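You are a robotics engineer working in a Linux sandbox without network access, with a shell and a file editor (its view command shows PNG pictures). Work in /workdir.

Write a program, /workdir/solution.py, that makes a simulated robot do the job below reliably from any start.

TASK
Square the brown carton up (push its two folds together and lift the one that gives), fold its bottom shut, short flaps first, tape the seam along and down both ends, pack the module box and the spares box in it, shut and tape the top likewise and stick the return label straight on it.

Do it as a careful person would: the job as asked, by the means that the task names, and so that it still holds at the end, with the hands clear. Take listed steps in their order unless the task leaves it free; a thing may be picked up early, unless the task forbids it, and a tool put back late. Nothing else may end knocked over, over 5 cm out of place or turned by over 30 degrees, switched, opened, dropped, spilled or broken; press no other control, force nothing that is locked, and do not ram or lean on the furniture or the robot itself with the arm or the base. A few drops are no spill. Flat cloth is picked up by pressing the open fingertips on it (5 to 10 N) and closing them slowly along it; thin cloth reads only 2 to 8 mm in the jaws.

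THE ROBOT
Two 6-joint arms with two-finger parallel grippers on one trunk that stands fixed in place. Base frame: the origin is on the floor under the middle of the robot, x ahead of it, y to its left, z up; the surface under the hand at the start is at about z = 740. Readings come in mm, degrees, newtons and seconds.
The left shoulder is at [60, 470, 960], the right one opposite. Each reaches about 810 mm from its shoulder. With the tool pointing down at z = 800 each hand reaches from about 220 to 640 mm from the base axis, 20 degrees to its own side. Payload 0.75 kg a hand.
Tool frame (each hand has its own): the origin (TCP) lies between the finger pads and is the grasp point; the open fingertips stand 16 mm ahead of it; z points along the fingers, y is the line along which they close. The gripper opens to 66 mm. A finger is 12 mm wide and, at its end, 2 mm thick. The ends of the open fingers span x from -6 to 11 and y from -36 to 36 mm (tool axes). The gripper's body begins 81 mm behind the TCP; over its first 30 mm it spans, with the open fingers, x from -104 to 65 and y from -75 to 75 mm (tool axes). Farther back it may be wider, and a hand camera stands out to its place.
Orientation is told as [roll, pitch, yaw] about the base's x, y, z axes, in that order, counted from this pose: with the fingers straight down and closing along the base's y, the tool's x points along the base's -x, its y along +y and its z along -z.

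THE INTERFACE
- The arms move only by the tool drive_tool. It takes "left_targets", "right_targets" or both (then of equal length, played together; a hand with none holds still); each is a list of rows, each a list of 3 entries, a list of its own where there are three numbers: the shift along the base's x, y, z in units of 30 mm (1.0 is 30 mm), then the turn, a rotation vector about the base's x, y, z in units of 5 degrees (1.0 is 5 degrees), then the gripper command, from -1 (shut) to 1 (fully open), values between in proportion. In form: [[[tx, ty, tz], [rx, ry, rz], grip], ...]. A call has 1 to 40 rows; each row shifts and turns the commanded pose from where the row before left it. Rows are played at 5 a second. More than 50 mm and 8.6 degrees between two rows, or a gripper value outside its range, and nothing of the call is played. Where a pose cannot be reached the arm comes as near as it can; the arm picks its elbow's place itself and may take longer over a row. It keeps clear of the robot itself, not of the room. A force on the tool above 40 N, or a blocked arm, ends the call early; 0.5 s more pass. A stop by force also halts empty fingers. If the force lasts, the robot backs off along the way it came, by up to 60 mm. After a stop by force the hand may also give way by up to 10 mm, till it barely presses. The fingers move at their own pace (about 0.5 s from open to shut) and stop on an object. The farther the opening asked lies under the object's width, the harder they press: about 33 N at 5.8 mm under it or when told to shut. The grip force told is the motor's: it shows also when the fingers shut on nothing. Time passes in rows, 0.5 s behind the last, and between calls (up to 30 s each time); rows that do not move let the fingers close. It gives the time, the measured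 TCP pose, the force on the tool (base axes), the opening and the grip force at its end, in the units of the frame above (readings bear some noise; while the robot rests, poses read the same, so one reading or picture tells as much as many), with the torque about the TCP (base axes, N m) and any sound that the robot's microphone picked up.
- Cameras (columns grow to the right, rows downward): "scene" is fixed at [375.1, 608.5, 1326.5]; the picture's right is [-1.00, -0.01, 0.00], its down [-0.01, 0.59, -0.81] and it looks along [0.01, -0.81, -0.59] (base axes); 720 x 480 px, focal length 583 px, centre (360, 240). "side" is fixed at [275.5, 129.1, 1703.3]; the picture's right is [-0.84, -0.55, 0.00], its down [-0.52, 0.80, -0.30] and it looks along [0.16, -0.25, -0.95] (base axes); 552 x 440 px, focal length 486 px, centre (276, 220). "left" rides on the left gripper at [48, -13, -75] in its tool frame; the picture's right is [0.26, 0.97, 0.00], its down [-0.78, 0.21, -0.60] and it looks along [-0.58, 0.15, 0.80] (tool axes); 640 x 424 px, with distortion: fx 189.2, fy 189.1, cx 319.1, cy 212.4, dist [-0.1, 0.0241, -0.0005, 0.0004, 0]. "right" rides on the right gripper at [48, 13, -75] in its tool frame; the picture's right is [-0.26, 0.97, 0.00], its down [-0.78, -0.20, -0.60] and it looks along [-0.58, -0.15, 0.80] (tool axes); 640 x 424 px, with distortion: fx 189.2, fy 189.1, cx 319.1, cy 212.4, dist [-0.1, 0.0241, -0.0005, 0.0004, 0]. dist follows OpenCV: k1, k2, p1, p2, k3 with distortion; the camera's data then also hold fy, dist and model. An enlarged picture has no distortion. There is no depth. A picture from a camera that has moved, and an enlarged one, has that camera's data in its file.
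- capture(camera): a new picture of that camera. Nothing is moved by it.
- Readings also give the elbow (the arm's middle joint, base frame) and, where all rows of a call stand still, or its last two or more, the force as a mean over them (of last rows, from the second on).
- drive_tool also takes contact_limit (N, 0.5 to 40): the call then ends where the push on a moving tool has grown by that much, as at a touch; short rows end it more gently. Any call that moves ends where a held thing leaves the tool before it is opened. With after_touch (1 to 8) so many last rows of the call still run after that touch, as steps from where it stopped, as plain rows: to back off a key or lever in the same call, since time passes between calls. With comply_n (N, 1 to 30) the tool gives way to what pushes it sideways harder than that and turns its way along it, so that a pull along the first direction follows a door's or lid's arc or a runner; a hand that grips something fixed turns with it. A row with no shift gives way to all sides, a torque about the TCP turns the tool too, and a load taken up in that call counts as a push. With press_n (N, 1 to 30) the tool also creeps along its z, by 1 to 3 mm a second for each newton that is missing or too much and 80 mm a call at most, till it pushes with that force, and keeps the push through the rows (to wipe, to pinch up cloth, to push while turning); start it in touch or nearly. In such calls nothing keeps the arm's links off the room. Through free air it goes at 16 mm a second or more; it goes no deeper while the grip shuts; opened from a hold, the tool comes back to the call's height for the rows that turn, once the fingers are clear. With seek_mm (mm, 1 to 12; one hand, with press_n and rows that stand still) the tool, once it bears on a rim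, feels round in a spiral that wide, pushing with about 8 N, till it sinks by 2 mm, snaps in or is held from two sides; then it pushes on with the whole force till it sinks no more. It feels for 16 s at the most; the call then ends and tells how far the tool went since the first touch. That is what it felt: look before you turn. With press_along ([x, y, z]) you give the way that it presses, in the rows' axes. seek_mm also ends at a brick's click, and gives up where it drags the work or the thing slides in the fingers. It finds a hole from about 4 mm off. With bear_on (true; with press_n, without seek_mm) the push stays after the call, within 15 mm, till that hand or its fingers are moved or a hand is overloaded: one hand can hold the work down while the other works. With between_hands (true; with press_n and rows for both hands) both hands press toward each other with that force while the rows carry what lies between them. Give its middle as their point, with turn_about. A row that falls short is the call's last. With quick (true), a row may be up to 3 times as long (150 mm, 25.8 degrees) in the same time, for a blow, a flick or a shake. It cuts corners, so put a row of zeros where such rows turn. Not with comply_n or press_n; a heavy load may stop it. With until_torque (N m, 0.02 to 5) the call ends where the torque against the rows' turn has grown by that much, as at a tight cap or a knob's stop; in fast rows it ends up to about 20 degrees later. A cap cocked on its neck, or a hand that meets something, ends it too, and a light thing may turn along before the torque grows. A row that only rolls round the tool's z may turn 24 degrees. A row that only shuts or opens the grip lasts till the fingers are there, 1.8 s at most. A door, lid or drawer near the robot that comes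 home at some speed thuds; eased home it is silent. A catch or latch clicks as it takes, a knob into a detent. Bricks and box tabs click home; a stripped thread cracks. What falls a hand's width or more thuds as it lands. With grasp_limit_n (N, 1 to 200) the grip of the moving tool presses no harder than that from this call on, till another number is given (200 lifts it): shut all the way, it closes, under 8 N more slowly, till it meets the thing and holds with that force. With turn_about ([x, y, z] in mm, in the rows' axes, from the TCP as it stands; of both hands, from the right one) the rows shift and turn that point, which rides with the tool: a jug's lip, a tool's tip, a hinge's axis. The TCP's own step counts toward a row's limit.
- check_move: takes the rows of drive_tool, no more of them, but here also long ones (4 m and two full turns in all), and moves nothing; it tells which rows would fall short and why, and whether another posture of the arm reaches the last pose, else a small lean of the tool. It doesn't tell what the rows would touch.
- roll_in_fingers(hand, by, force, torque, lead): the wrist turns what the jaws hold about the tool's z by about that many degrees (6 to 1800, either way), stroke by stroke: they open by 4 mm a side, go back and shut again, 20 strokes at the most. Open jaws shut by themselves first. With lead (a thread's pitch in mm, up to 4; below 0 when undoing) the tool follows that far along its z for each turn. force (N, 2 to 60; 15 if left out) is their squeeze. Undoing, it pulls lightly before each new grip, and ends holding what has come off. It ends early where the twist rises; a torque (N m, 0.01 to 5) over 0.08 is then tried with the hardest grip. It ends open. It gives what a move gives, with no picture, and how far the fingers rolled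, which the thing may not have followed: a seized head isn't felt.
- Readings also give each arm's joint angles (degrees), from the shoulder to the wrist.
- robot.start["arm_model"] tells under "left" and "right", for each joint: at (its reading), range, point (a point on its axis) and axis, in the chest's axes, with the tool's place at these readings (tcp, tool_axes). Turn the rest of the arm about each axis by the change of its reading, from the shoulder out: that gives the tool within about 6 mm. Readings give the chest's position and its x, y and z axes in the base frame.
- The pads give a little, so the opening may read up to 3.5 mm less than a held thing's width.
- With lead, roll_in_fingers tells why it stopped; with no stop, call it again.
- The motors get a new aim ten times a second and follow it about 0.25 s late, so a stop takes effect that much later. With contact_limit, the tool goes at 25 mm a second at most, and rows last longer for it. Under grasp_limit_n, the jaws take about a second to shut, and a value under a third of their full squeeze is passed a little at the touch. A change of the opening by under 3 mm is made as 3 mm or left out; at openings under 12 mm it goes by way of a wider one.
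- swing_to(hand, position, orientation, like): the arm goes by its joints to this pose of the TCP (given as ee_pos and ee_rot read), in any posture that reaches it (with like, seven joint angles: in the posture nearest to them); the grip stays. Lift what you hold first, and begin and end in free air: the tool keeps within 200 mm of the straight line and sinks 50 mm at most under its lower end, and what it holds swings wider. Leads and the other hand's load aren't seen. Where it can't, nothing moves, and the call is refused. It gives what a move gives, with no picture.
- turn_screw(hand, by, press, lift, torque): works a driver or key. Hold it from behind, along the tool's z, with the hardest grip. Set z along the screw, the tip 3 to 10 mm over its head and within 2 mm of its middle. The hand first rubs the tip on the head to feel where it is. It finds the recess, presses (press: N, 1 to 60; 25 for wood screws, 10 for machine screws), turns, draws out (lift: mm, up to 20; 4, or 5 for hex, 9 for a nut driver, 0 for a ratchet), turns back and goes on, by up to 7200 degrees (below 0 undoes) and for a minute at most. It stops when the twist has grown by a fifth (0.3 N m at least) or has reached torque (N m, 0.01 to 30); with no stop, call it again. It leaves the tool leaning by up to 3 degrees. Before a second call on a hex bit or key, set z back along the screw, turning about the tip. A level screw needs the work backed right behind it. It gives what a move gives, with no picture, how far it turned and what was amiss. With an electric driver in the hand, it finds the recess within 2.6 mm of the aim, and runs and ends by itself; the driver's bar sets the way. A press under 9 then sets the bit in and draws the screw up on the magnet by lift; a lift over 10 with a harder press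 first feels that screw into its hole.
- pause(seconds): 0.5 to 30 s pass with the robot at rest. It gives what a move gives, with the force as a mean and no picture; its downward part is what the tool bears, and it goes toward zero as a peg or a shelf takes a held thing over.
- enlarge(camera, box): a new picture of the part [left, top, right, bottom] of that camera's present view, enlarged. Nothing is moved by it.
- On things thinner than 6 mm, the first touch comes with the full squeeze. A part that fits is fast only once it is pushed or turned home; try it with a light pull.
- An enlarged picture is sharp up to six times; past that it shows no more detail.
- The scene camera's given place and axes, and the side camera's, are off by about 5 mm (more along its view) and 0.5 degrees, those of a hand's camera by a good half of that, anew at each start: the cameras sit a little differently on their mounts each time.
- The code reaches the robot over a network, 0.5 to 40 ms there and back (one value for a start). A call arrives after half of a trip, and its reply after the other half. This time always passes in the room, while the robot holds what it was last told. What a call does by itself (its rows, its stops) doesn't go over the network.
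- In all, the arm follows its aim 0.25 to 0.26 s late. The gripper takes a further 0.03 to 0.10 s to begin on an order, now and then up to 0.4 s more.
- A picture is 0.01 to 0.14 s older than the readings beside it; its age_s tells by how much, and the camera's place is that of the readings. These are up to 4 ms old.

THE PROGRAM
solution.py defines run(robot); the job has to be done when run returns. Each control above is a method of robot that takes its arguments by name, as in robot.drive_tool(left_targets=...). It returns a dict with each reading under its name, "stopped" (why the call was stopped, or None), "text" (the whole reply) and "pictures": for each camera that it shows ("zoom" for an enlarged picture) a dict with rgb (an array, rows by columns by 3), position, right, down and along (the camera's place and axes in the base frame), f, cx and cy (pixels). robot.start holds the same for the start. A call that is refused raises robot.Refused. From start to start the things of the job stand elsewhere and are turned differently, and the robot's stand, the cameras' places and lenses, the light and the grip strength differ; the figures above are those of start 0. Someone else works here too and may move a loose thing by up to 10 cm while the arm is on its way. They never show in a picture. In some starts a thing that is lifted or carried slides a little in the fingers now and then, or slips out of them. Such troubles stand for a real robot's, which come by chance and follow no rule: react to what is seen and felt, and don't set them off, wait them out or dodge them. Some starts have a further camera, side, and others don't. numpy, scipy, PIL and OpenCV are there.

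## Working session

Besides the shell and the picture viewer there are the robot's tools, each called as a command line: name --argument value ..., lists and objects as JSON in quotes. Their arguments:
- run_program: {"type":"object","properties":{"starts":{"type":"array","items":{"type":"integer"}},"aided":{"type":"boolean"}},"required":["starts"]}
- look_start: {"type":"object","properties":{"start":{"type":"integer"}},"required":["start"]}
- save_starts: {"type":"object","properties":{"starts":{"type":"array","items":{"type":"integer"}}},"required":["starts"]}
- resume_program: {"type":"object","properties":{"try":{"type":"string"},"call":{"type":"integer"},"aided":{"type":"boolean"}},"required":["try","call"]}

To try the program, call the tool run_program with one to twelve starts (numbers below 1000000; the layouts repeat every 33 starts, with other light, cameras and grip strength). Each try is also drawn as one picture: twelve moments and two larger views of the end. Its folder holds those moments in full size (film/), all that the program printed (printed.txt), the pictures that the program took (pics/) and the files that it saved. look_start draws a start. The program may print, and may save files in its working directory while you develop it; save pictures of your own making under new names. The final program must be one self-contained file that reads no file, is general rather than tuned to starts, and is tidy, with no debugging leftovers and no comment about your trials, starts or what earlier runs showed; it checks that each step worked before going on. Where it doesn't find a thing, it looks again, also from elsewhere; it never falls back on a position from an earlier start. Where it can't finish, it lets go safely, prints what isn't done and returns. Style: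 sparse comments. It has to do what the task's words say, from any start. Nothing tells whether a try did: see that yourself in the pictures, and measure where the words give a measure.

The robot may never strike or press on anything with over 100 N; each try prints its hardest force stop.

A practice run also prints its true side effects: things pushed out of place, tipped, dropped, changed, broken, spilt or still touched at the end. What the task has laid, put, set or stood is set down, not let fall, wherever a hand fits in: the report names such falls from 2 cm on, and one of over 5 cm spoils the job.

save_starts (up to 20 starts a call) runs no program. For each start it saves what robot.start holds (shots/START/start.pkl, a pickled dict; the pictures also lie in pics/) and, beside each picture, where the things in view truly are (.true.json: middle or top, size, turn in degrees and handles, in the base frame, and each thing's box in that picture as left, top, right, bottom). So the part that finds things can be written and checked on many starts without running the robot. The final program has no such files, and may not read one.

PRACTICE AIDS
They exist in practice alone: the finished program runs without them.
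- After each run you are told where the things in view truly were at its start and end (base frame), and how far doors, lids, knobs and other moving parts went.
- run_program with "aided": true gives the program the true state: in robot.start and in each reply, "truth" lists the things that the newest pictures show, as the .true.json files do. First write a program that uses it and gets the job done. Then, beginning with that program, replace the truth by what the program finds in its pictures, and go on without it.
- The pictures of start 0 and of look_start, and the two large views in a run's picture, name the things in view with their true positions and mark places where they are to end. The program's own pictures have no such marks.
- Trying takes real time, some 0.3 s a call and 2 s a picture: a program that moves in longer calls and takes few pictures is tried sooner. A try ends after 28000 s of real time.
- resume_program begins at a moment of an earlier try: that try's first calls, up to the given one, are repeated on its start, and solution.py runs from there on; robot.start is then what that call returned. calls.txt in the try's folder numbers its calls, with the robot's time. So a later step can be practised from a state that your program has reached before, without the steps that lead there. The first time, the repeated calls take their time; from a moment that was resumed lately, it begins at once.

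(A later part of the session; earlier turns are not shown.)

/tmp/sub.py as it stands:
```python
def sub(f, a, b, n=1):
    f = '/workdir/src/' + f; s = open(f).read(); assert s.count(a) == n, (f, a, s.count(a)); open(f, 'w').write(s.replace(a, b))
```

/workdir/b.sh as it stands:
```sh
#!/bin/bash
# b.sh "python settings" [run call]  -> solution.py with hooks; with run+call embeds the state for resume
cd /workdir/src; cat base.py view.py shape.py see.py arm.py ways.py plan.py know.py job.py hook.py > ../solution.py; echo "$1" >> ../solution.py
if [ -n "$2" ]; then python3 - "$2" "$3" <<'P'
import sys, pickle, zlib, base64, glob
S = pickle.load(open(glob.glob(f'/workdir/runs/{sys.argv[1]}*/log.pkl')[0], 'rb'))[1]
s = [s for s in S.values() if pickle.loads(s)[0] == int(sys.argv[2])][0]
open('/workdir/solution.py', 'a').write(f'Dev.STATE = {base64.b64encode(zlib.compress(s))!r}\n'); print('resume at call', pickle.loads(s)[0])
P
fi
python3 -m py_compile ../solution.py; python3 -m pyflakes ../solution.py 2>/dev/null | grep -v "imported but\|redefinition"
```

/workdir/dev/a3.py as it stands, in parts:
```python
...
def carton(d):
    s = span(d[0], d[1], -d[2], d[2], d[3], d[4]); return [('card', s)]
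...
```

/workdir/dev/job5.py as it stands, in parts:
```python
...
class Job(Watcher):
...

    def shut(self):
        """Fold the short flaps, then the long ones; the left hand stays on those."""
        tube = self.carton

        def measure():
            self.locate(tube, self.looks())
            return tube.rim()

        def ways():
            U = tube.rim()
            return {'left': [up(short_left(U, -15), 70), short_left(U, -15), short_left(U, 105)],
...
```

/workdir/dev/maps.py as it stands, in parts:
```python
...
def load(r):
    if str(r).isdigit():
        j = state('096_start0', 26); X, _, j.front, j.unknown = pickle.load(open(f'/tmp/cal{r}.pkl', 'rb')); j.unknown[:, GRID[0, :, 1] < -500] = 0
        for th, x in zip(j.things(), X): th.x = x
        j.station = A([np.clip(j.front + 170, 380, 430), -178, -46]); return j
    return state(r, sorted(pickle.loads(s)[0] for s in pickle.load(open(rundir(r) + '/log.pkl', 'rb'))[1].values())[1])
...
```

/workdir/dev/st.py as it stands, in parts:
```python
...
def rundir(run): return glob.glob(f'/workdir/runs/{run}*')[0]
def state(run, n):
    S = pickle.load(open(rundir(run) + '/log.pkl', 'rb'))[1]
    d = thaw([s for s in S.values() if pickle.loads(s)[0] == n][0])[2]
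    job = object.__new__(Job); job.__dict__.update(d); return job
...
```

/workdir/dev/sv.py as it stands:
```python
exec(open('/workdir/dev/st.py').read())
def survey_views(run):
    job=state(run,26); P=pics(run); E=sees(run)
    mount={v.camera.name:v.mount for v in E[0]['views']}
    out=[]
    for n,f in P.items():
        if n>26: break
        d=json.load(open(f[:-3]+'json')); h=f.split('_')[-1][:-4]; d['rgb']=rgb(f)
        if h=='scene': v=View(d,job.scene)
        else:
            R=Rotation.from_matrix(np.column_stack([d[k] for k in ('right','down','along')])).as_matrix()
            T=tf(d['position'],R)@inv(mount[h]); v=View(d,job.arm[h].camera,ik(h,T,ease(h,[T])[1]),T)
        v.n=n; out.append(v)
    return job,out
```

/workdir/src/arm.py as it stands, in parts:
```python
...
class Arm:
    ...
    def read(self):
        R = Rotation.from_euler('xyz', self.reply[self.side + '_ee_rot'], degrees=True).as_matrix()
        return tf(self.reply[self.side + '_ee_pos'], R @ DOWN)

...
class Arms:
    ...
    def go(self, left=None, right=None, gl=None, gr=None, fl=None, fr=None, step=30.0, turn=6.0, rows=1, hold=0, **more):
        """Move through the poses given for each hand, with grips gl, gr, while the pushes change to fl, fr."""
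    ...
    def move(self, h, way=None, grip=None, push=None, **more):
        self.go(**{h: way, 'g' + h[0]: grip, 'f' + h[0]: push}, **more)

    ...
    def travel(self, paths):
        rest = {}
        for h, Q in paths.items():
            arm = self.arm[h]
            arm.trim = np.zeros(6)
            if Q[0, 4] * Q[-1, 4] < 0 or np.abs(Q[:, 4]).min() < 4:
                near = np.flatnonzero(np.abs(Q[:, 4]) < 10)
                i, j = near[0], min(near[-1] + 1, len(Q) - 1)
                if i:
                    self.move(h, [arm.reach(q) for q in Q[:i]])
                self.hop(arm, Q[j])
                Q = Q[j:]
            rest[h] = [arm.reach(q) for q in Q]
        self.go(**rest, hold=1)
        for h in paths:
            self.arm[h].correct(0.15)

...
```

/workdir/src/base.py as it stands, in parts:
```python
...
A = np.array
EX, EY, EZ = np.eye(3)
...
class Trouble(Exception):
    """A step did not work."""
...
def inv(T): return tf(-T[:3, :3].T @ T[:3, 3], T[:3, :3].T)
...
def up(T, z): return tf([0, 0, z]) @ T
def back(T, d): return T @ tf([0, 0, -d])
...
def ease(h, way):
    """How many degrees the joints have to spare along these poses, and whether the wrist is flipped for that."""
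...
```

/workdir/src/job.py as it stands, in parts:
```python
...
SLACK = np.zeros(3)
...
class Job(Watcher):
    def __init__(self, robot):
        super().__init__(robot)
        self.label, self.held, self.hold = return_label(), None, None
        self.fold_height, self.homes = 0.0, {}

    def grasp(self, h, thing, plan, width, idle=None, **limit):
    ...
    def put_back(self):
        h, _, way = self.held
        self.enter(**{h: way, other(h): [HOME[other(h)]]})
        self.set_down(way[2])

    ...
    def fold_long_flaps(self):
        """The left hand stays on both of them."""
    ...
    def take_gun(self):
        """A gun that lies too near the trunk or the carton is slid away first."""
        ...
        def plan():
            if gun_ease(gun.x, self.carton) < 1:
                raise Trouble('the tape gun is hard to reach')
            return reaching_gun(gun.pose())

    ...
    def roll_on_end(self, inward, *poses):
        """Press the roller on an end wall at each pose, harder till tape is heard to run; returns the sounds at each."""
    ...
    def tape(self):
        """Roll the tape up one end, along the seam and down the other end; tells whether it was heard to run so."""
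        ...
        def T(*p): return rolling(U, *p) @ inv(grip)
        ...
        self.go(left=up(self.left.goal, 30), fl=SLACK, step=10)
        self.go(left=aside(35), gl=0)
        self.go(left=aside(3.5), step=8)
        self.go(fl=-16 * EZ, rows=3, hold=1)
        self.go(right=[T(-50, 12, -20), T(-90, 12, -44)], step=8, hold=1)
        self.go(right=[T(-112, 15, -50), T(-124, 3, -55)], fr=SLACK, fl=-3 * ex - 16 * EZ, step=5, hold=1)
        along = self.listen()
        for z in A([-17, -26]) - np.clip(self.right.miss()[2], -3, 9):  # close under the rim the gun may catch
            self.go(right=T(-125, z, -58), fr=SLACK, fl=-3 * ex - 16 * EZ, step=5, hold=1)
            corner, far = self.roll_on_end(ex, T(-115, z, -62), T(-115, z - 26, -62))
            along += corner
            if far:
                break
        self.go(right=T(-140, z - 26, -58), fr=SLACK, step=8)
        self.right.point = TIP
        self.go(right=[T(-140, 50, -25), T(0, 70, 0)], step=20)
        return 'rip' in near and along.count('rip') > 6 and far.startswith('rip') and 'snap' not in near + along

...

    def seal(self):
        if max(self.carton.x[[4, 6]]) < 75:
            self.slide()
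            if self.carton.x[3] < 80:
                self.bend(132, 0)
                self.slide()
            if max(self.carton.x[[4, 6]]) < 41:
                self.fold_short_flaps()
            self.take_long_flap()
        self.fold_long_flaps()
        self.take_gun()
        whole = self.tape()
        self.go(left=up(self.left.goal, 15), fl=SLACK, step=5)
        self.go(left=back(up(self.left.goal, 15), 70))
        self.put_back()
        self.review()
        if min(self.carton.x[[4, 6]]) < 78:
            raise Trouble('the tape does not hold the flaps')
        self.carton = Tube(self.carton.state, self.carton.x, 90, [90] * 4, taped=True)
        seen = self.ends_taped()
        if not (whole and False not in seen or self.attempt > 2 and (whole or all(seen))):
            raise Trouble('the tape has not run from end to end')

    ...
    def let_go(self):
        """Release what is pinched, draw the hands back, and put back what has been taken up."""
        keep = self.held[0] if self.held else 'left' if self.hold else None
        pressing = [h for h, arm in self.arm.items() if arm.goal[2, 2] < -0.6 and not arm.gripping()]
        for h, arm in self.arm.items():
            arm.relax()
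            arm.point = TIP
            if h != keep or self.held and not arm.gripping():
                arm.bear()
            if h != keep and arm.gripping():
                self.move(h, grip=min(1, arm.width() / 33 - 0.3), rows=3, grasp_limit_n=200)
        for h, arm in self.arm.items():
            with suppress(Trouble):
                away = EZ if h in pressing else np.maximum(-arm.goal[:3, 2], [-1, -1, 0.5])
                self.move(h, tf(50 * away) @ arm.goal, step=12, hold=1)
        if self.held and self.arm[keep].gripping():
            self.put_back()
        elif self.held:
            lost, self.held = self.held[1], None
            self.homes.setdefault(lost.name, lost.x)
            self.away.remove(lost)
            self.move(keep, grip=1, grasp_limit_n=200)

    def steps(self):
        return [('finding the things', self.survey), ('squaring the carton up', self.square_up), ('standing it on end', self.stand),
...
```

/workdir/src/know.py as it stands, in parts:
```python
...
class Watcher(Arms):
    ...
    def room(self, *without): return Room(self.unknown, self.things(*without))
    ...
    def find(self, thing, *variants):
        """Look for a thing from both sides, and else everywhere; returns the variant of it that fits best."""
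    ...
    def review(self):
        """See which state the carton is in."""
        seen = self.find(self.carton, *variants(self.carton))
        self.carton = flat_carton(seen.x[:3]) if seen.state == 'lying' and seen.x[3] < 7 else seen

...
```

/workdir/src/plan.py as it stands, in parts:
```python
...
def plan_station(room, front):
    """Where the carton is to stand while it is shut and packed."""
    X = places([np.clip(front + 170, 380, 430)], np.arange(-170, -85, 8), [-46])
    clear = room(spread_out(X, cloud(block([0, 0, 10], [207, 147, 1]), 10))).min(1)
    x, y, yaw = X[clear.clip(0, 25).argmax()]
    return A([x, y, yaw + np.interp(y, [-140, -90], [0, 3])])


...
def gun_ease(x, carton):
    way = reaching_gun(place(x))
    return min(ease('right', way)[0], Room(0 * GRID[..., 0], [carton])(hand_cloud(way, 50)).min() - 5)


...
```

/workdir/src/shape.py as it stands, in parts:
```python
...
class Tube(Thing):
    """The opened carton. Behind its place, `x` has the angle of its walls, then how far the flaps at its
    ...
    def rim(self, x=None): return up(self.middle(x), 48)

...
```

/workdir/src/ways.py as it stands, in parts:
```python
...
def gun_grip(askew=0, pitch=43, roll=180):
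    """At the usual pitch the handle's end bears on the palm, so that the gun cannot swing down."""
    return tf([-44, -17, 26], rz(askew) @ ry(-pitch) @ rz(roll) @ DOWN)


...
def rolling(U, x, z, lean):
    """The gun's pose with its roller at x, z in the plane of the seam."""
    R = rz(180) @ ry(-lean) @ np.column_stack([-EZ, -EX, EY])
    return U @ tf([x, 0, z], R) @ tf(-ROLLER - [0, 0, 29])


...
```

```bash
cd /workdir; W=190 ./L 142_start149 719 860 | head -150; cat runs/142_start149/printed.txt | head -40
```

```text
[719] lift:1522 r [400 -326 815] e[1 3 4] 1d F[5 5 -14] w21.8
[719] MARK tape
[720] HELD tape gun m0.88 [0.4 0.4 1.6] [0.5 -11.9 0.8] err centre [3 2 1] handle [4 2 1]
[721] tape:1866 r [513 -420 923] e[-92 -154 -48] 62d F[-7 -2 -7] w21.8
[722] tape:1866 r [604 -267 972] e[-1 -1 1] 1d F[1 0 0] w21.8
[725] HELD tape gun m0.80 [0.3 0.7 -1.2] [0.2 0.4 0.8] err centre [3 0 0] handle [4 1 0]
[726] tape:1871 r [603 -267 925] e[-2 -2 1] 1d F[-19 -2 -4] w21.8
[727] tape:1872 r [605 -266 924] e[0 0 0] F[-18 -2 -5] w21.8
[728] tape:1874 r [593 -254 915] e[0 0 -9] 1d F[22 2 -6] w21.8
[729] roll_o:1852 l [374 -46 844] e[5 5 -1] 1d F[-6 9 19] o | r [591 -251 919] e[-5 5 0] 2d F[-7 -5 -2] w22.4 heard: rip
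[730] roll_o:1852 l [374 -46 844] e[5 5 -1] 1d F[-6 10 19] o | r [590 -250 945] e[-6 6 -8] 3d F[7 -4 -12] w22.7 heard: rip
[731] tape:1876 l [374 -46 844] e[5 4 -1] 1d F[2 -1 21] o | r [586 -243 984] e[2 2 -10] 1d F[14 2 -8] w22.1
[732] tape:1877 r [553 -210 1000] e[4 2 -2] 1d F[19 5 0] w21.8
[733] tape:1878 r [552 -212 999] e[3 0 -3] 1d F[1 0 0] w21.8 heard: rip
[734] tape:1879 r [479 -141 1012] e[-3 7 -3] 1d F[12 6 5] w21.8 heard: rip, rip
[735] tape:1880 l [368 -50 871] e[-2 1 -4] 1d F[1 -2 -6] o
[736] tape:1881 l [398 -5 875] e[2 2 1] F[-9 8 1] w33.0
[737] tape:1882 l [399 -7 845] e[3 0 2] F[1 -1 5] w33.0
[738] tape:1883 l [400 -6 844] e[4 1 1] 1d F[7 -7 21] w32.6
[739] tape:1884 r [276 49 995] e[-8 7 -6] 2d F[1 -16 -1] w21.8 heard: rip, rip, rip, rip, rip
[740] tape:1885 l [398 -6 844] e[2 1 1] 2d F[9 -9 23] w33.0 | r [239 87 970] e[-1 3 0] 1d F[2 -22 -6] w21.8
[741] tape:1888 l [398 -6 844] e[2 1 1] 2d F[7 -7 23] w33.3 | r [233 91 945] e[-2 2 1] 1d F[3 -23 -5] w21.8
[742] roll_o:1852 l [397 -5 844] e[1 2 1] 2d F[9 -8 24] w33.3 | r [237 86 945] e[1 -1 11] 2d F[-5 8 2] w22.1 heard: rip
[743] roll_o:1852 l [397 -5 844] e[0 2 1] 2d F[7 -5 26] w33.3 | r [224 91 927] e[-12 3 18] 5d F[-8 16 8] w21.8
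[744] roll_o:1852 l [397 -4 844] e[0 3 1] 2d F[3 -2 26] w33.3 | r [223 92 925] e[-13 4 17] 6d F[-11 14 7] w21.8
[745] roll_o:1852 l [397 -4 844] e[0 3 1] 2d F[6 -5 23] w33.3 | r [223 91 926] e[-13 3 17] 6d F[-9 11 8] w21.8
[746] tape:1888 l [397 -4 844] e[0 3 1] 2d F[-1 3 27] w33.3 | r [232 89 936] e[-3 0 1] 5d F[-2 2 -4] w21.8
[747] roll_o:1852 l [397 -4 844] e[0 3 1] 2d F[-2 1 24] w33.3 | r [233 88 939] e[-3 0 14] 2d F[-5 9 3] w21.8
[748] roll_o:1852 l [397 -4 844] e[0 3 1] 2d F[3 -3 25] w33.3 | r [233 87 939] e[-3 -1 13] 3d F[-6 4 3] w21.8
[749] roll_o:1852 l [397 -4 844] e[0 3 1] 2d F[5 -4 24] w33.3 | r [234 87 940] e[-2 -1 14] 3d F[-8 -6 3] w22.1
[750] roll_o:1852 l [397 -4 844] e[0 3 1] 2d F[4 -5 24] w33.3 | r [224 91 924] e[-12 3 25] 6d F[-13 18 12] w21.8
[751] tape:1893 r [222 99 910] e[-2 -1 1] 1d F[2 -24 -3] w21.8
[752] tape:1895 r [447 -109 1081] e[4 2 -2] 1d F[-5 -5 -10] w21.8 heard: snap
[753] seal:1918 l [397 -5 853] e[0 2 -5] 1d F[3 -3 -7] w33.0
[754] seal:1919 l [402 44 919] e[3 1 -4] F[10 -9 -3] w33.0
[755] put_ba:1539 l [400 331 986] e[0 1 -4] F[-4 2 -2] w33.0 | r [455 -346 917] e[57 -17 106] 34d F[1 1 0] stopped: stopped in row 34 (right hand): the held thing left the tool; the commande
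[755] TROUBLE stopped in row 34 (right hand): the held thing left the tool; the commanded pose is now the measured seal:1920 put_back:1539 enter:888 travel:903 go:820 check:837
[758] MARK let_go
[759] let_go:2088 l [400 331 1036] e[0 0 0] F[-1 0 -6] w33.0
[760] let_go:2088 r [406 -344 933] e[-4 -1 -9] 2d F[7 4 -4]
[761] let_go:2095 r [406 -344 933] e[-5 -1 -8] 2d F[6 3 -4] o
[762] review:1449 l [343 11 988] e[0 0 -1] F[-3 5 1] w33.0 | r [320 -188 978] e[-4 -1 -11] 1d F[-4 -6 -1] o
[765] SEE carton upright [413 -89 -40 90 89 91 94 90] m0.97 s214 err [-1 1 0 1 -2 1 3 0] z790 up1.000 of [214, 35, 92, 164, 208, 113, 166]
[766] fold_l:1776 r [325 -185 989] e[1 2 0] F[-5 -6 -4]
[767] fold_l:1777 r [409 -148 926] e[-1 -3 0] 3d F[-10 -7 -2]
[770] SEE carton upright [413 -87 -40 90 87 91 94 90] m0.96 s166 err [-1 3 -1 1 -3 1 4 0] z790 up1.000
[771] fold_l:1779 r [397 -121 871] e[-3 -3 3] 3d F[1 0 4]
[772] fold_l:1780 r [397 -119 854] e[-5 -3 -1] 3d F[-9 -6 2]
[773] fold_l:1783 l [343 10 988] e[0 -2 -1] F[-2 4 0] w33.0 | r [396 -122 838] e[-6 -6 -5] 4d F[-1 -1 24]
[774] fold_l:1776 l [343 9 989] e[0 -2 -1] F[0 -1 2]
[775] fold_l:1777 l [373 22 914] e[2 3 0] F[3 0 4]
[778] SEE carton upright [412 -87 -40 90 86 91 95 90] m0.79 s68 err [-2 3 0 1 -4 1 5 0] z790 up1.000
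[779] fold_l:1779 l [386 -23 867] e[0 1 0] F[-7 8 4]
[780] fold_l:1780 l [384 -27 856] e[0 -1 1] F[-1 2 3]
[781] fold_l:1783 l [382 -24 844] e[-2 2 1] 1d F[-4 7 27] | r [396 -122 838] e[-6 -6 -5] 3d F[-1 -1 23]
[782] fold_l:1803 l [382 -24 844] e[-2 2 -6] 1d F[0 -1 -5]
[783] fold_l:1805 l [380 -35 849] e[0 0 -1] 1d F[-4 5 -1] w22.1
[784] fold_l:1805 l [374 -43 851] e[-1 1 0] 1d F[-5 11 3] w44.2
[785] fold_l:1805 l [367 -52 852] e[-3 0 0] F[-6 12 2] o
[786] fold_l:1806 l [367 -50 843] e[-3 2 -1] F[0 -1 22] o
[787] fold_l:1807 r [404 -118 941] e[2 -2 -2] 3d F[1 1 -6]
[788] fold_l:1809 r [328 -181 990] e[1 -2 0] 1d F[7 7 2]
[791] SEE carton upright [414 -90 -40 90 94 90 88 90] m0.87 s128 err [0 0 -1 1 3 0 -2 0] z790 up1.000 of [128, 27, 48, 93, 117, 73, 85]
[792] take_g:1833 r [328 -182 990] e[0 -2 0] 1d F[4 6 1] w49.6
[793] grasp:1506 r [398 -329 827] e[-1 0 16] 1d F[5 4 -9] w49.6
[794] grasp:1506 r [392 -332 810] e[-7 -3 -1] 3d F[0 -2 4] w49.6
[797] SEE tape gun [427 -307 10] m0.00 s0 LOST
[798] grasp:1506 l [380 -126 882] e[-6 12 -42] 6d F[-6 10 0] o | r [356 -358 975] e[-1 -10 -4] 5d F[2 1 -6] w49.6
[799] grasp:1506 l [380 -126 882] e[-5 12 -42] 6d F[-5 10 0] o | r [357 -349 981] e[0 -1 2] 1d F[2 1 -5] w49.6
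[802] SEE tape gun [427 -307 10] m0.00 s0 LOST
[829] SEE tape gun [692 -186 -109] m0.82 s140 
[829] TROUBLE the tape gun is hard to reach seal:1916 take_gun:1834 grasp:1506 approach:1473 <lambda>:1506 plan:1828
[832] MARK let_go
[833] let_go:2088 l [364 55 1098] e[0 -1 15] 2d F[-12 15 -11] o
[834] let_go:2088 r [333 -469 1112] e[1 -2 0] 1d F[-6 2 -6] w49.6
[835] review:1449 l [350 18 1008] e[3 2 18] 9d F[8 -14 2] o | r [331 -184 987] e[2 -2 -2] F[0 1 6] w49.6
[836] review:1449 l [350 13 1004] e[2 -3 14] 2d F[7 -11 0] o | r [331 -184 986] e[2 -3 -3] F[2 1 3] w49.6
[839] SEE carton upright [417 -109 -44 90 94 90 88 90] m0.97 s224 err [-1 1 0 1 4 0 -2 0] z790 up1.000 of [224, 32, 89, 165, 202, 99, 177]
[840] fold_l:1776 r [330 -184 985] e[1 -2 -4] F[2 2 2]
[841] fold_l:1777 r [406 -168 926] e[-3 -3 -1] 3d F[-11 -6 -2]
[844] SEE carton upright [417 -107 -44 90 94 90 87 90] m0.93 s161 err [-1 3 -1 1 4 0 -4 0] z790 up1.000
[845] fold_l:1779 r [397 -138 868] e[-5 -1 0] 3d F[2 0 5]
[846] fold_l:1780 r [399 -136 857] e[-5 -1 2] 3d F[2 2 4]
[847] fold_l:1783 l [349 13 1005] e[2 -3 16] 2d F[4 -6 1] o | r [393 -142 838] e[-11 -7 -5] 4d F[-1 -3 26]
[848] fold_l:1776 l [349 13 1005] e[2 -3 16] 2d F[4 -6 1]
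[849] fold_l:1777 l [386 0 925] e[3 -2 12] 2d F[1 -2 3]
[852] SEE carton upright [418 -109 -44 90 93 90 91 90] m0.75 s59 err [0 1 0 1 3 0 1 0] z790 up1.000
[853] fold_l:1779 l [398 -49 878] e[1 -4 11] 1d F[-7 9 2]
[854] fold_l:1780 l [398 -51 867] e[4 -4 12] 2d F[-2 4 4]
[855] fold_l:1783 l [394 -47 844] e[-1 0 1] 1d F[-1 2 18] | r [393 -142 838] e[-11 -7 -5] 4d F[-1 -2 25]
[856] fold_l:1803 l [397 -50 853] e[2 -3 3] 1d F[0 -1 -8]
[857] fold_l:1805 l [390 -60 858] e[1 -5 7] 1d F[1 0 -6] w22.1
[858] fold_l:1805 l [384 -70 864] e[0 -7 13] 2d F[-7 12 1] w44.2
[859] fold_l:1805 l [379 -78 866] e[0 -6 14] 2d F[-6 12 2] o
[860] fold_l:1806 l [377 -71 843] e[-1 0 -1] 1d F[2 -3 12] o
[42] 1 stopped in row 7 (left hand): the held thing left the tool; the commanded pose is now the measured one
[294] 3 stopped in row 39 (right hand): the held thing left the tool; the commanded pose is now the measured one
[337] 3 the tape gun is hard to reach
[755] 8 stopped in row 34 (right hand): the held thing left the tool; the commanded pose is now the measured one
[829] 8 the tape gun is hard to reach
[866] 8 the right arm cannot get there
[902] 8 the right arm cannot get there
[938] 8 the right arm cannot get there
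[974] 8 the right arm cannot get there
[1010] 8 the right arm cannot get there
[1046] 8 the right arm cannot get there
Not done 8
```

```bash
cd /workdir; grep -n "def tape_gun" -A28 src/shape.py; grep -n "ROLLER" src/*.py | head; grep -n "def tape_shows" -A22 src/see.py
```

```text
72:def tape_gun():
73-    mid = A([0, 0, 29])
74-    strip = block(mid, [105, 1, 48]) @ rz(-42).T + [112, -3, 0]
75-    plate = A([[[-45, -30, 2], [135, -58, 2], [60, 30, 2], [-45, 12, 2]]], float)
76-    return Thing('tape gun', 360,
77-                 [('blue', block(HANDLE + mid, [128, 19.5, 30])), ('tape', drum(ROLL, 53.8, 5, 53)), ('blue', drum(ROLL, 37, 52, 53.5)),
78-                  ('other', drum(ROLLER, 12.5, 5, 53, 8)), ('other', strip), ('other', plate)],
79-                 [(colours('tape'), circle(ROLL[:2], 47)), (colours('blue'), circle(ROLL[:2], 22)),
80-                  (colours('blue'), border(HANDLE[:2], (110, 6))), (SURFACES['blue'][1], border(HANDLE[:2] - [15, 0], (135, 60)))], 45.0)
81-
82-
83-def label_feeder():
84-    return Thing('label feeder', 360, [('dark', block([0, 37, 37], [118, 108, 74])), ('white', block([0, 0, 75], [64.5, 101, 0.4]))],
85-                 [(colours('white', 'grey'), border(0, (52, 88))), (colours('dark'), border([0, 44], (96, 76))[10:]),
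86-                  (TINTED, border([0, 20], (165, 185)))], 75.0)
87-
88-
89-def return_label(high=0.0, x=None):
90-    label = Thing('label', 180, [('white', block([0, 0, high], [64.5, 101, 0.4]))],
91-                  [(colours('white', 'grey'), border(0, (52, 88))), (TINTED, border(0, (76, 112)))], high)
92-    label.x = A(x)
93-    return label
94-
95-
96-def flat_carton(x=None):
97-    carton = Thing('carton', 180, [('card', block([69.5, 0, 6], [335, 238, 8]))],
98-                   [(colours('card'), border([70, 0], (315, 218))), (SURFACES['card'][1], border([70, 0], (360, 262)))], 10.0)
99-    carton.x, carton.state = x, 'flat'
100-    return carton
src/hook.py:166:            ang = lambda d: np.degrees(np.arctan2(d[2], d[0])); da = wrap(ang(q - p) - ang(q0 - p0)); r0 = at(inv(U) @ T, ROLLER + [0, 0, 29]); r = p + ry(-da) @ (r0 - p0); C = at(inv(U), c[0][:3, 3])
src/hook.py:180:            grip = self.in_hand('right', self.gun, grip, 'left', 'scene'); self.right.point = at(grip, ROLLER + [0, 0, 29])
src/job.py:382:        ex, self.right.point = U[:3, 0], at(grip, ROLLER + [0, 0, 29])
src/shape.py:69:ROLLER, ROLL, HANDLE = A([141.5, -51, 0]), A([35, 9, 0]), A([-89.5, -17.5, 0])
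src/shape.py:78:                  ('other', drum(ROLLER, 12.5, 5, 53, 8)), ('other', strip), ('other', plate)],
src/ways.py:207:    return U @ tf([x, 0, z], R) @ tf(-ROLLER - [0, 0, 29])
212:def tape_shows(views, U, end):
213-    """Whether the middle of that end wall differs in colour from its sides, down to 30 mm below the rim; None if unseen."""
214-    P = at(U, np.dstack(np.broadcast_arrays(104 * end, np.r_[-56:-40:4, -8:8:2, 44:60:4], np.arange(-34, -11, 2)[:, None])))
215-    contrasts = []
216-    for v in views:
217-        seen = sample(v.rgb * v.camera.gain, np.clip(v.project(P), -9, 9999))
218-        if unit(v.pose()[:3, 3] - P[0, 8]) @ U[:3, 0] * end > 0.3 and (chroma(seen).sum(-1) > 0.1).mean() > 0.95:
219-            left, a, b, right = np.log(seen.reshape(3, 4, 4, 4, 3).mean((1, 3)) + 4).swapaxes(0, 1)
220-            contrasts.append(norm(a + b - left - right).min() / 2)
221-    return bool(max(contrasts) > 0.12) if contrasts else None
```

```bash
cd /workdir/src; cp job.py /tmp/job_w20.py; cp ways.py /tmp/ways_w20.py; PYTHONPATH=/tmp python3 - <<'E'
from sub import sub
sub('job.py', """            self.go(right=T(-125, z, -58), fr=SLACK, fl=-3 * ex - 16 * EZ, step=5, hold=1)
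            corner, far = self.roll_on_end(ex, T(-115, z, -62), T(-115, z - 26, -62))
""", """            self.go(right=T(-125, z, LEAN), fr=SLACK, fl=-3 * ex - 16 * EZ, step=5, hold=1)
            corner, far = self.roll_on_end(ex, T(-115, z, LEAN), T(-115, z - 26, LEAN))
""")
E
cd ..; ./b.sh "LEAN = -66; Dev.tries = 1; Dev.last=8; Dev.instead=watch_tape" 142_start149 719; grep -n "def ease" -A22 src/base.py
```

```text
resume at call 719
138:def ease(h, way):
139-    """How many degrees the joints have to spare along these poses, and whether the wrist is flipped for that."""
140-    way, best = dense(way), (-99.0, False)
141-    P = A([at(T, HULL[:, :3]) for T in way])
142-    beyond = P[..., ::2] - TRUNK, np.dstack([norm((P - SHOULDER[h])[..., :2]), P[..., 2]]) - PILLAR
143-    off_body = (np.minimum(norm(A(beyond).clip(0)), norm(P - SHOULDER[h]) - 85) - HULL[:, 3]).min()
144-    for flip in (False, True):
145-        Q = [ik(h, way[0], flip)]
146-        for T in way:
147-            if Q[-1] is not None:
148-                Q.append(follow(h, T, Q[-1]))
149-        if Q[-1] is None:
150-            break
151-        Q = A(Q)
152-        spare = min((Q - LIMITS[0]).min(), (LIMITS[1] - Q).min(), Q[:, 2].min() - BEND - 5,
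153-                    45 - np.abs(np.diff(Q, axis=0)).max(), 2 * np.abs(Q[:, 4]).min() - 8, off_body)
154-        best = max(best, (float(spare), flip))
155-        if spare > 10:
156-            break
157-    return best
158-
159-
160-def swing(h, q0, q1, floor, outline):
```

resume_program --try "runs/142_start149" --call 719 --aided true

```text
start 149: the program crashed; ended at 1382 s after 89 calls; force stops 0; side effects: none; picture: runs/143_start149/film.png
truly, at the start (base frame, mm): brown carton middle [433.0, 13.0, 742.0], turned -86.0 degrees; module box middle [448.0, 164.0, 755.0], turned -178.0 degrees; brown carton inside top [391.0, 11.0, 813.0], turned -86.0 degrees; spares box middle [479.0, 275.0, 756.0], turned -153.0 degrees; return label middle [582.0, 251.0, 815.0], turned -87.0 degrees; brown carton front bottom flap middle [350.0, 8.0, 742.0], turned to 0.0 degrees (shut 90.0, open 0.0); brown carton left bottom flap middle [352.0, 38.0, 748.0], turned to 0.0 degrees (shut 90.0, open 0.0); brown carton back bottom flap middle [359.0, -132.0, 751.0], turned to 0.0 degrees (shut 90.0, open 0.0); brown carton left wall middle [431.0, 44.0, 748.0], turned to 2.0 degrees (shut 90.0, open 0.0); brown carton back wall middle [443.0, -126.0, 751.0], turned to 178.0 degrees (shut 90.0, open 0.0); brown carton right bottom flap middle [365.0, -161.0, 744.0], turned to -0.0 degrees (shut 90.0, open 0.0); brown carton left top flap middle [511.0, 49.0, 748.0], turned to 0.0 degrees (shut 90.0, open 0.0); brown carton front top flap middle [517.0, 19.0, 742.0], turned to 0.0 degrees (shut 90.0, open 0.0); power socket middle [375.0, 510.0, 749.0], turned 3.0 degrees; guide pin middle [440.0, 510.0, 753.0], turned -87.0 degrees;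 brown carton back top flap middle [526.0, -121.0, 751.0], turned to 0.0 degrees (shut 90.0, open 0.0)
truly, at the end (base frame, mm): brown carton middle [358.0, -144.0, 790.0], turned 137.0 degrees; module box middle [403.0, -91.0, 762.0], turned -43.0 degrees; brown carton inside top [407.0, -91.0, 748.0], turned 137.0 degrees; spares box middle [404.0, -90.0, 793.0], turned 136.0 degrees; return label middle [582.0, 251.0, 815.0], turned -87.0 degrees; blue tape gun middle [489.0, -385.0, 769.0], turned -17.0 degrees; brown carton left top flap middle [457.0, -136.0, 834.0], turned to 90.0 degrees (shut 90.0, open 0.0); brown carton left wall middle [483.0, -161.0, 790.0], turned to 90.9 degrees (shut 90.0, open 0.0); brown carton front top flap middle [382.0, -118.0, 838.0], turned to 90.3 degrees (shut 90.0, open 0.0); brown carton left bottom flap middle [457.0, -136.0, 745.0], turned to 89.7 degrees (shut 90.0, open 0.0); brown carton back top flap middle [433.0, -66.0, 838.0], turned to 90.3 degrees (shut 90.0, open 0.0); guide pin middle [440.0, 510.0, 753.0], turned -87.0 degrees; power socket middle [375.0, 510.0, 749.0], turned 3.0 degrees; brown carton front bottom flap middle [382.0, -118.0, 742.0], turned to 90.0 degrees (shut 90.0, open 0.0); label feeder middle [615.0, 252.0, 777.0], turned -87.0 degrees; guide pin middle [500.0, 510.0, 753.0], turned -95.0 degrees
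truly, parts that move: brown carton front bottom flap turns from 90 (shut) to 0 (open) degrees: 0 at the start, 0 to 90.4 on the way, 90 at the end; brown carton left bottom flap turns from 90 (shut) to 0 (open) degrees: 0 at the start, 0 to 101.8 on the way, 89.7 at the end; brown carton back bottom flap turns from 90 (shut) to 0 (open) degrees: 0 at the start, 0 to 90.4 on the way, 90 at the end; brown carton left wall turns from 90 (shut) to 0 (open) degrees: 2 at the start, 2 to 135 on the way, 90.9 at the end; brown carton back wall turns from 90 (shut) to 0 (open) degrees: 178 at the start, 45 to 178 on the way, 89.1 at the end; brown carton right bottom flap turns from 90 (shut) to 0 (open) degrees: -0 at the start, -0 to 105.8 on the way, 89.7 at the end; brown carton left top flap turns from 90 (shut) to 0 (open) degrees: 0 at the start, 0 to 105.1 on the way, 90 at the end; brown carton front top flap turns from 90 (shut) to 0 (open) degrees: 0 at the start, -57.3 to 90.3 on the way, 90.3 at the end
[805] 8 stopped in row 32 (right hand): the held thing left the tool; the commanded pose is now the measured one
Traceback (most recent call last):
  File "solution.py", line 2270, in run
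    with suppress(Trouble): job.let_go()
                            ~~~~~~~~~~^^
  File "solution.py", line 2248, in g
    if Dev.n not in Dev.states: keep(self)
                                ~~~~^^^^^^
  File "solution.py", line 2244, in keep
    def keep(job): Dev.states[Dev.n] = freeze((Dev.n, Dev.i, {k: v for k, v in job.__dict__.items() if k not in ('robot', 'reply')}))
                                       ~~~~~~^^^^^^^^^^^^^^^^^^^^^^^^^^^^^^^^^^^^^^^^^^^^^^^^^^^^^^^^^^^^^^^^^^^^^^^^^^^^^^^^^^^^^^^^
  File "solution.py", line 2232, in freeze
    f = io.BytesIO(); Saver(f).dump(o); return f.getvalue()
                      ~~~~~~~~~~~~~^^^
AttributeError: Can't get local object 'watch_tape.<locals>.in_hand'
```

```bash
cd /workdir; W=200 ./L 143_start149 719 810 | grep -v "^$" | head -70
```

```text
[719] STEP 8 shutting and taping its top
[719] MARK tape
[720] HELD tape gun m0.86 [0.5 0.1 1.6] [0.8 -11.9 0.7] err centre [3 2 0] handle [4 2 1]
[721] g:2282 r [512 -419 921] e[-92 -154 -50] 62d F[-5 -2 -8] w21.8
[722] g:2282 r [602 -267 968] e[-3 -1 -3] 1d F[6 1 1] w21.8
[725] HELD tape gun m0.78 [0.6 0.6 -1.5] [0.4 0.5 0.6] err centre [3 1 0] handle [4 1 0]
[726] g:2282 r [604 -265 925] e[-2 0 0] 1d F[-16 -2 -4] w21.8
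[729]  roller believed [130 0 -36] true [133 0 -36] dlean 1.0 carton [0 0 -50] yaw 0
[730] g:2282 r [604 -265 924] e[-1 0 0] 1d F[-18 -1 -4] w21.8
[731] g:2282 r [593 -255 916] e[0 -1 -9] 1d F[23 3 -7] w21.8
[734]  roller believed [114 -3 -43] true [117 -2 -42] dlean 0.9 carton [0 0 -50] yaw 0
[735] g:2282 l [374 -46 844] e[5 5 -1] 1d F[-5 10 18] o | r [590 -251 921] e[-6 5 1] 2d F[-10 -6 -3] w22.4 heard: rip
[738]  roller believed [105 -3 -33] true [117 -3 -42] dlean 5.4 carton [0 0 -50] yaw 0
[739] g:2282 l [374 -46 844] e[5 5 -1] 1d F[-6 9 20] o | r [589 -250 946] e[-7 6 -7] 3d F[7 -3 -12] w22.7 heard: rip
[742]  roller believed [103 -5 -6] true [117 -4 -19] dlean 6.9 carton [0 0 -50] yaw 0
[743] g:2282 l [374 -46 844] e[5 5 -1] 1d F[2 -2 20] o | r [585 -245 982] e[0 0 -12] 2d F[6 0 -10] w22.1
[746]  roller believed [111 -4 13] true [120 -3 7] dlean 3.9 carton [0 0 -50] yaw 0
[747] g:2282 r [553 -211 1001] e[4 0 -1] 1d F[16 4 -2] w21.8
[750]  roller believed [90 3 12] true [93 3 11] dlean 1.3 carton [0 0 -50] yaw 0
[751] g:2282 r [553 -214 999] e[4 -2 -3] 1d F[11 2 2] w21.8 heard: rip
[754]  roller believed [93 1 10] true [93 1 11] dlean 0.1 carton [0 0 -50] yaw 0
[755] g:2282 r [480 -141 1013] e[-2 6 -3] 1d F[13 6 3] w21.8 heard: rip, rip
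[758]  roller believed [16 0 10] true [16 0 10] dlean 0.1 carton [0 0 -50] yaw 0
[759] g:2282 l [368 -49 870] e[-1 1 -4] 1d F[1 -2 -7] o
[762]  roller believed [16 0 10] true [17 0 10] dlean 0.2 carton [0 0 -50] yaw 0
[763] g:2282 l [398 -5 875] e[1 2 0] F[-9 8 2] w33.0
[766]  roller believed [15 0 10] true [16 0 11] dlean 0.2 carton [0 0 -50] yaw 0
[767] g:2282 l [399 -7 845] e[3 0 2] F[2 0 6] w33.0
[770]  roller believed [15 -1 10] true [16 0 11] dlean 0.2 carton [0 0 -50] yaw 0
[771] g:2282 l [399 -7 844] e[3 0 1] 2d F[1 0 22] w33.0
[774]  roller believed [15 -1 10] true [16 -1 10] dlean 0.1 carton [0 0 -50] yaw 0
[775] g:2282 r [277 49 997] e[-6 6 -3] 1d F[0 -15 0] w21.8 heard: rip, rip, rip, rip
[778]  roller believed [-99 2 8] true [-93 1 12] dlean 2.0 carton [0 0 -50] yaw 0
[779] g:2282 l [399 -6 844] e[3 1 1] 2d F[3 -3 22] w32.6 | r [242 86 974] e[2 1 4] 1d F[1 -2 -2] w21.8
[782]  roller believed [-123 4 7] true [-120 4 9] dlean 0.7 carton [0 0 -50] yaw 0
[783] g:2282 l [399 -6 844] e[2 1 1] 1d F[3 -4 21] w32.3 | r [224 98 925] e[0 -2 4] 1d F[3 -24 -3] w21.8
[786]  roller believed [-123 1 -17] true [-119 1 -14] dlean 0.8 carton [0 0 -50] yaw 0
[787] g:2282 l [399 -6 844] e[2 1 1] 1d F[8 -8 20] w32.3 | r [227 91 921] e[-4 -2 0] 2d F[-7 21 -6] w22.1 heard: rip
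[790]  roller believed [-114 -3 -17] true [-113 -3 -19] dlean -1.3 carton [0 0 -50] yaw 1
[791] g:2282 l [399 -6 844] e[2 1 1] 1d F[8 -9 20] w32.3 | r [228 90 902] e[-2 -3 8] 2d F[-7 12 3] w22.1 heard: rip
[794]  roller believed [-111 -3 -35] true [-115 -3 -40] dlean -2.7 carton [0 1 -50] yaw 1
[795] g:2282 r [227 96 906] e[3 -4 -8] 2d F[-2 15 -11] w22.1 heard: snap, rip
[798]  roller believed [-132 -1 -51] true [-136 -2 -57] dlean -2.8 carton [0 1 -50] yaw 1
[799] g:2282 r [448 -108 1080] e[5 1 -3] 1d F[-3 -3 -11] w22.1 heard: snap
[802]  roller believed [4 4 67] true [-3 3 70] dlean -2.4 carton [-1 0 -49] yaw 1
[802] WHOLE True
[803] watch_:2293 l [398 -5 852] e[2 1 -6] 1d F[1 0 -7] w33.0
[804] watch_:2293 l [404 41 918] e[4 -1 -4] F[10 -8 -4] w33.0
[805] put_ba:1539 l [399 331 987] e[-1 1 -3] 1d F[-4 2 -2] w33.0 | r [468 -351 943] e[69 -21 133] 44d F[0 0 1] stopped: stopped in row 32 (right hand): the held thing left the tool; the commanded pose
[805] TROUBLE stopped in row 32 (right hand): the held thing left the tool; the commanded pose is now the measured <lambda>:2260 watch_tape:2293 put_back:1539 enter:888 travel:903 go:820 check:837
[808] CRASH Traceback (most recent call last):
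```

```bash
cd /workdir/src; PYTHONPATH=/tmp python3 - <<'E'
from sub import sub
sub('job.py', """            self.go(right=T(-125, z, LEAN), fr=SLACK, fl=-3 * ex - 16 * EZ, step=5, hold=1)
            corner, far = self.roll_on_end(ex, T(-115, z, LEAN), T(-115, z - 26, LEAN))
""", """            self.go(right=T(-125, z, -66), fr=SLACK, fl=-3 * ex - 16 * EZ, step=5, hold=1)
            corner, far = self.roll_on_end(ex, T(-115, z, -66), T(-115, z - 26, -66))
""")
sub('job.py', """        self.fold_height, self.homes = 0.0, {}
""", """        self.fold_height, self.homes, self.rolled = 0.0, {}, False
""")
sub('job.py', """    def seal(self):
        if max(self.carton.x[[4, 6]]) < 75:
""", """    def shut(self):
        if max(self.carton.x[[4, 6]]) < 75:
""")
sub('job.py', """        self.fold_long_flaps()
        self.take_gun()
        whole = self.tape()
        self.go(left=up(self.left.goal, 15), fl=SLACK, step=5)
        self.go(left=back(up(self.left.goal, 15), 70))
        self.put_back()
        self.review()
""", """        self.fold_long_flaps()

    def seal(self):
        if not self.rolled:
            self.shut()
            self.take_gun()
            self.rolled = self.tape()
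            self.go(left=up(self.left.goal, 15), fl=SLACK, step=5)
            self.go(left=back(up(self.left.goal, 15), 70))
            self.put_back()
        whole, self.rolled = self.rolled, False
        self.review()
""")
sub('job.py', """            if gun_ease(gun.x, self.carton) < 1:
                raise Trouble('the tape gun is hard to reach')
""", """            if gun_ease(gun.x, self.carton) < 1 or not self.left.push.any():
                raise Trouble('the tape gun is hard to reach while the flaps are held')
""")
sub('job.py', """            self.move(keep, grip=1, grasp_limit_n=200)
""", """            self.move(keep, grip=1, grasp_limit_n=200)
            self.find(lost)
""")
sub('arm.py', """            arm.trim = np.zeros(6)
            if Q[0, 4]""", """            arm.trim, arm.push = np.zeros(6), np.zeros(3)
            if Q[0, 4]""")
sub('hook.py', """for k, v in job.__dict__.items() if k not in ('robot', 'reply')}))""", """for k, v in job.__dict__.items() if k not in ('robot', 'reply') and not callable(v)}))""")
E
cat /workdir/dev/st.py | head -30; cat /tmp/lay.txt | head -40; grep -n "def plan_station" -A16 plan.py; grep -n "def gun_ease" -A32 plan.py; grep -n "fold_height" /workdir/dev/dry2.py
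```

```text
import glob, time, sys, json
from PIL import Image
for f in 'base view shape see arm ways plan know job hook'.split(): exec(open(f'/workdir/src/{f}.py').read())
np.set_printoptions(suppress=True, linewidth=220, precision=1)
def rundir(run): return glob.glob(f'/workdir/runs/{run}*')[0]
def state(run, n):
    S = pickle.load(open(rundir(run) + '/log.pkl', 'rb'))[1]
    d = thaw([s for s in S.values() if pickle.loads(s)[0] == n][0])[2]
    job = object.__new__(Job); job.__dict__.update(d); return job
def sees(run): return thaw(open(rundir(run) + '/log.pkl', 'rb').read())[0]
def pics(run):
    shots = pickle.load(open(rundir(run) + '/log.pkl', 'rb'))[2]
    files = sorted(glob.glob(rundir(run) + '/pics/*.png'), key=lambda f: int(f.split('/')[-1].split('_')[0]))[-len(shots):]
    assert all(f.endswith(c + '.png') for f, (_, c) in zip(files, shots))
    return {n: f for f, (n, _) in zip(files, shots)}
def rgb(f): return A(Image.open(f).convert('RGB'))
def lit(run, views):
    P = pics(run)
    for v in views: v.rgb = rgb(P[v.n])
    return views
def sheet(ims, cols, out='/tmp/o.png'):
    h, w = max(i.shape[0] for i in ims), max(i.shape[1] for i in ims); W = np.zeros((h * -(-len(ims) // cols), w * cols, 3), np.uint8)
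    for k, i in enumerate(ims): W[k // cols * h:k // cols * h + i.shape[0], k % cols * w:k % cols * w + i.shape[1]] = i
    Image.fromarray(W).save(out)
127_start33
127_start34
127_start35
131_start69
109_start4
131_start38
133_start72
108_start7
131_start41
109_start9
108_start10
131_start44
109_start12
114_start13
122_start47
127_start81
131_start49
127_start83
127_start84
131_start52
122_start53
115_start21
122_start22
126_start23
131_start57
127_start58
126_start26
133_start60
133_start61
126_start29
126_start30
126_start31
126_start32
35:def plan_station(room, front):
36-    """Where the carton is to stand while it is shut and packed."""
37-    X = places([np.clip(front + 170, 380, 430)], np.arange(-170, -85, 8), [-46])
38-    clear = room(spread_out(X, cloud(block([0, 0, 10], [207, 147, 1]), 10))).min(1)
39-    x, y, yaw = X[clear.clip(0, 25).argmax()]
40-    return A([x, y, yaw + np.interp(y, [-140, -90], [0, 3])])
41-
42-
43-def plan_squaring(flat, boxes, room, front, station, slack=0):
44-    """Where to square the carton up, and the clouds of points that this sweeps."""
45-    C0, slab, core = flat.pose(), cloud(flat.local, 15), cloud(block([69.5, 0, 6], [315, 218, 1]), 15)
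46-    tubes = [Tube('lying', [0, 0, 0], a) for a in (22, 45, 90, 115, OVERBEND)]
47-    walls = np.vstack([cloud(t.faces(t.x), 20) - BENCH * EZ for t in tubes])
48-    parts = [low(hand_cloud(way), 130) for way in squaring(np.eye(4)).values()] + [low(np.vstack([slab, walls]), 130)]
49-    X = np.vstack([flat.x, places(np.arange(300, 481, 10), np.arange(-220, 161, 10), np.arange(-110, -49, 5))])
50-    edge = np.minimum(spread_out(X, A([[-110, 0, 0], [255, 0, 0]]))[..., 0].min(1) - 30, X[:, 0] + 70 * cd(X[:, 2]) - 95)
51-    X = X[(edge > front - slack) & (spread_out(X, low(walls[walls[:, 2] > 25], 95))[..., 0].min(1) > TRUNK[0] + 17 - slack / 2)]
154:def gun_ease(x, carton):
155-    way = reaching_gun(place(x))
156-    return min(ease('right', way)[0], Room(0 * GRID[..., 0], [carton])(hand_cloud(way, 50)).min() - 5)
157-
158-
159-def plan_gun(gun, home, carton, room):
160-    """The nearest place to `home` from which the gun can be taken up."""
161-    X, shape = home + places(np.arange(-30, 121, 10), np.arange(-120, 21, 20), [0, 12, 24, -12]), cloud(gun.local, 20)
162-    X = X[room(spread_out(X, shape)).min(1) >= 10]
163-    for x in X[np.argsort(norm((X - home) * [1, 1, 3]))]:
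164-        if min(gun_ease(x + off, carton) for off in ([0, 0, 0], [-8, 6, -2])) > 4:
165-            return x
166-    raise Trouble('the tape gun is out of reach')
32:    j.label, j.held, j.hold, j.attempt, j.heard, j.fold_height, j.homes = return_label(), None, None, 0, "", 0, {}
```

```bash
cd /workdir; sed -i 's/j.fold_height, j.homes = return_label(), None, None, 0, "", 0, {}/j.fold_height, j.homes, j.rolled = return_label(), None, None, 0, "", 0, {}, False/' dev/dry2.py; cat > /tmp/r1.py <<'E'
exec(open('/workdir/dev/st.py').read())
sts = set()
for run in open('/tmp/lay.txt').read().split():
    S = pickle.load(open(rundir(run) + '/log.pkl', 'rb'))[1]
    n = sorted(S)[1]; j = state(run, n)
    sts.add(tuple(plan_station(j.room(j.carton, *j.boxes), j.front).round()))
sts = sorted(sts); print(sts)
grip = inv(gun_grip())
def ev(U, poses): return ease('right', [rolling(U, *p) @ inv(grip) for p in poses])[0]
old = (150, -8, 27), (116, -40, 37), (114, 22, 30), (0, 14, 0), (-112, 14, -48), (-116, -48, -62), (-140, -48, -58), (-140, 50, -25)
new = (150, -8, 27), (116, -40, 37), (114, 22, 30), (0, 14, 0), (-112, 14, -48), (-125, -17, -66), (-116, -48, -66), (-140, -48, -58), (-140, 50, -25)
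deep = (150, -8, 27), (116, -40, 37), (114, 22, 30), (0, 14, 0), (-112, 14, -48), (-125, -26, -66), (-113, -58, -66), (-140, -58, -58), (-140, 50, -25)
for st in [sts[0], sts[len(sts)//4], sts[len(sts)//2], sts[3*len(sts)//4], sts[-1], (380,-90,-43), (380,-170,-46),(430,-90,-43),(430,-170,-46)]:
    for state_ in ('inverted', 'upright'):
        out = []
        for poses in (old, new, deep):
            r = []
            for d in ([0,0,0],[0,0,-4],[0,0,4],[-15,0,0],[0,15,0],[-10,10,0],[15,0,0],[0,-15,0]):
                U = Tube(state_, A(st) + d, 90, [90]*4).rim()
                r.append(round(ev(U, poses)))
            out.append(r)
        print(A(st), state_[:3], *out)
E
python3 /tmp/r1.py
```

```text
[(np.float64(380.0), np.float64(-170.0), np.float64(-46.0)), (np.float64(380.0), np.float64(-146.0), np.float64(-46.0)), (np.float64(380.0), np.float64(-122.0), np.float64(-45.0)), (np.float64(410.0), np.float64(-170.0), np.float64(-46.0)), (np.float64(415.0), np.float64(-170.0), np.float64(-46.0)), (np.float64(415.0), np.float64(-90.0), np.float64(-43.0)), (np.float64(420.0), np.float64(-170.0), np.float64(-46.0)), (np.float64(430.0), np.float64(-170.0), np.float64(-46.0))]
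[ 380. -170.  -46.] inv [30, 30, 29, 29, 30, 30, 30, 29] [30, 29, 29, 29, 30, 30, 30, 29] [30, 29, 29, 29, 30, 30, 30, 29]
[ 380. -170.  -46.] upr [23, 23, 22, 22, 23, 23, 24, 23] [13, 13, 13, 13, 13, 13, 13, 13] [3, 3, 3, 3, 3, 3, 3, 3]
[ 380. -122.  -45.] inv [29, 23, 31, 28, 25, 26, 29, 30] [26, 20, 31, 25, 23, 23, 26, 29] [25, 20, 30, 25, 22, 23, 26, 28]
[ 380. -122.  -45.] upr [23, 18, 25, 23, 20, 21, 23, 24] [13, 13, 13, 13, 13, 13, 13, 13] [3, 3, 3, 3, 3, 3, 3, 3]
[ 415. -170.  -46.] inv [30, 31, 30, 30, 31, 30, 30, 30] [30, 30, 30, 30, 31, 30, 30, 30] [30, 29, 30, 30, 31, 30, 30, 30]
[ 415. -170.  -46.] upr [23, 24, 23, 23, 25, 24, 24, 22] [13, 13, 13, 13, 13, 13, 13, 13] [3, 3, 3, 3, 3, 3, 3, 3]
[ 420. -170.  -46.] inv [30, 31, 30, 30, 31, 30, 30, 30] [30, 30, 30, 30, 31, 30, 30, 30] [30, 29, 30, 30, 31, 30, 30, 30]
[ 420. -170.  -46.] upr [23, 24, 23, 23, 25, 24, 24, 23] [13, 13, 13, 13, 13, 13, 13, 13] [3, 3, 3, 3, 3, 3, 3, 3]
[ 430. -170.  -46.] inv [30, 31, 30, 30, 31, 30, 31, 30] [30, 30, 30, 30, 31, 30, 31, 30] [30, 29, 30, 30, 31, 30, 31, 30]
[ 430. -170.  -46.] upr [24, 25, 23, 23, 25, 24, 24, 23] [13, 13, 13, 13, 13, 13, 13, 13] [3, 3, 3, 3, 3, 3, 3, 3]
[380 -90 -43] inv [24, 17, 30, 24, 20, 21, 25, 28] [22, 14, 27, 21, 18, 19, 22, 25] [21, 13, 27, 21, 17, 18, 22, 25]
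[380 -90 -43] upr [19, 13, 24, 19, 16, 17, 20, 22] [13, 9, 13, 13, 12, 13, 13, 13] [3, 3, 3, 3, 3, 3, 3, 3]
[ 380 -170  -46] inv [30, 30, 29, 29, 30, 30, 30, 29] [30, 29, 29, 29, 30, 30, 30, 29] [30, 29, 29, 29, 30, 30, 30, 29]
[ 380 -170  -46] upr [23, 23, 22, 22, 23, 23, 24, 23] [13, 13, 13, 13, 13, 13, 13, 13] [3, 3, 3, 3, 3, 3, 3, 3]
[430 -90 -43] inv [25, 18, 28, 25, 21, 23, 25, 29] [23, 15, 28, 22, 19, 20, 23, 26] [22, 15, 28, 22, 18, 20, 22, 25]
[430 -90 -43] upr [20, 13, 24, 20, 17, 18, 20, 23] [13, 10, 13, 13, 13, 13, 13, 13] [3, 3, 3, 3, 3, 3, 3, 3]
[ 430 -170  -46] inv [30, 31, 30, 30, 31, 30, 31, 30] [30, 30, 30, 30, 31, 30, 31, 30] [30, 29, 30, 30, 31, 30, 31, 30]
[ 430 -170  -46] upr [24, 25, 23, 23, 25, 24, 24, 23] [13, 13, 13, 13, 13, 13, 13, 13] [3, 3, 3, 3, 3, 3, 3, 3]
```

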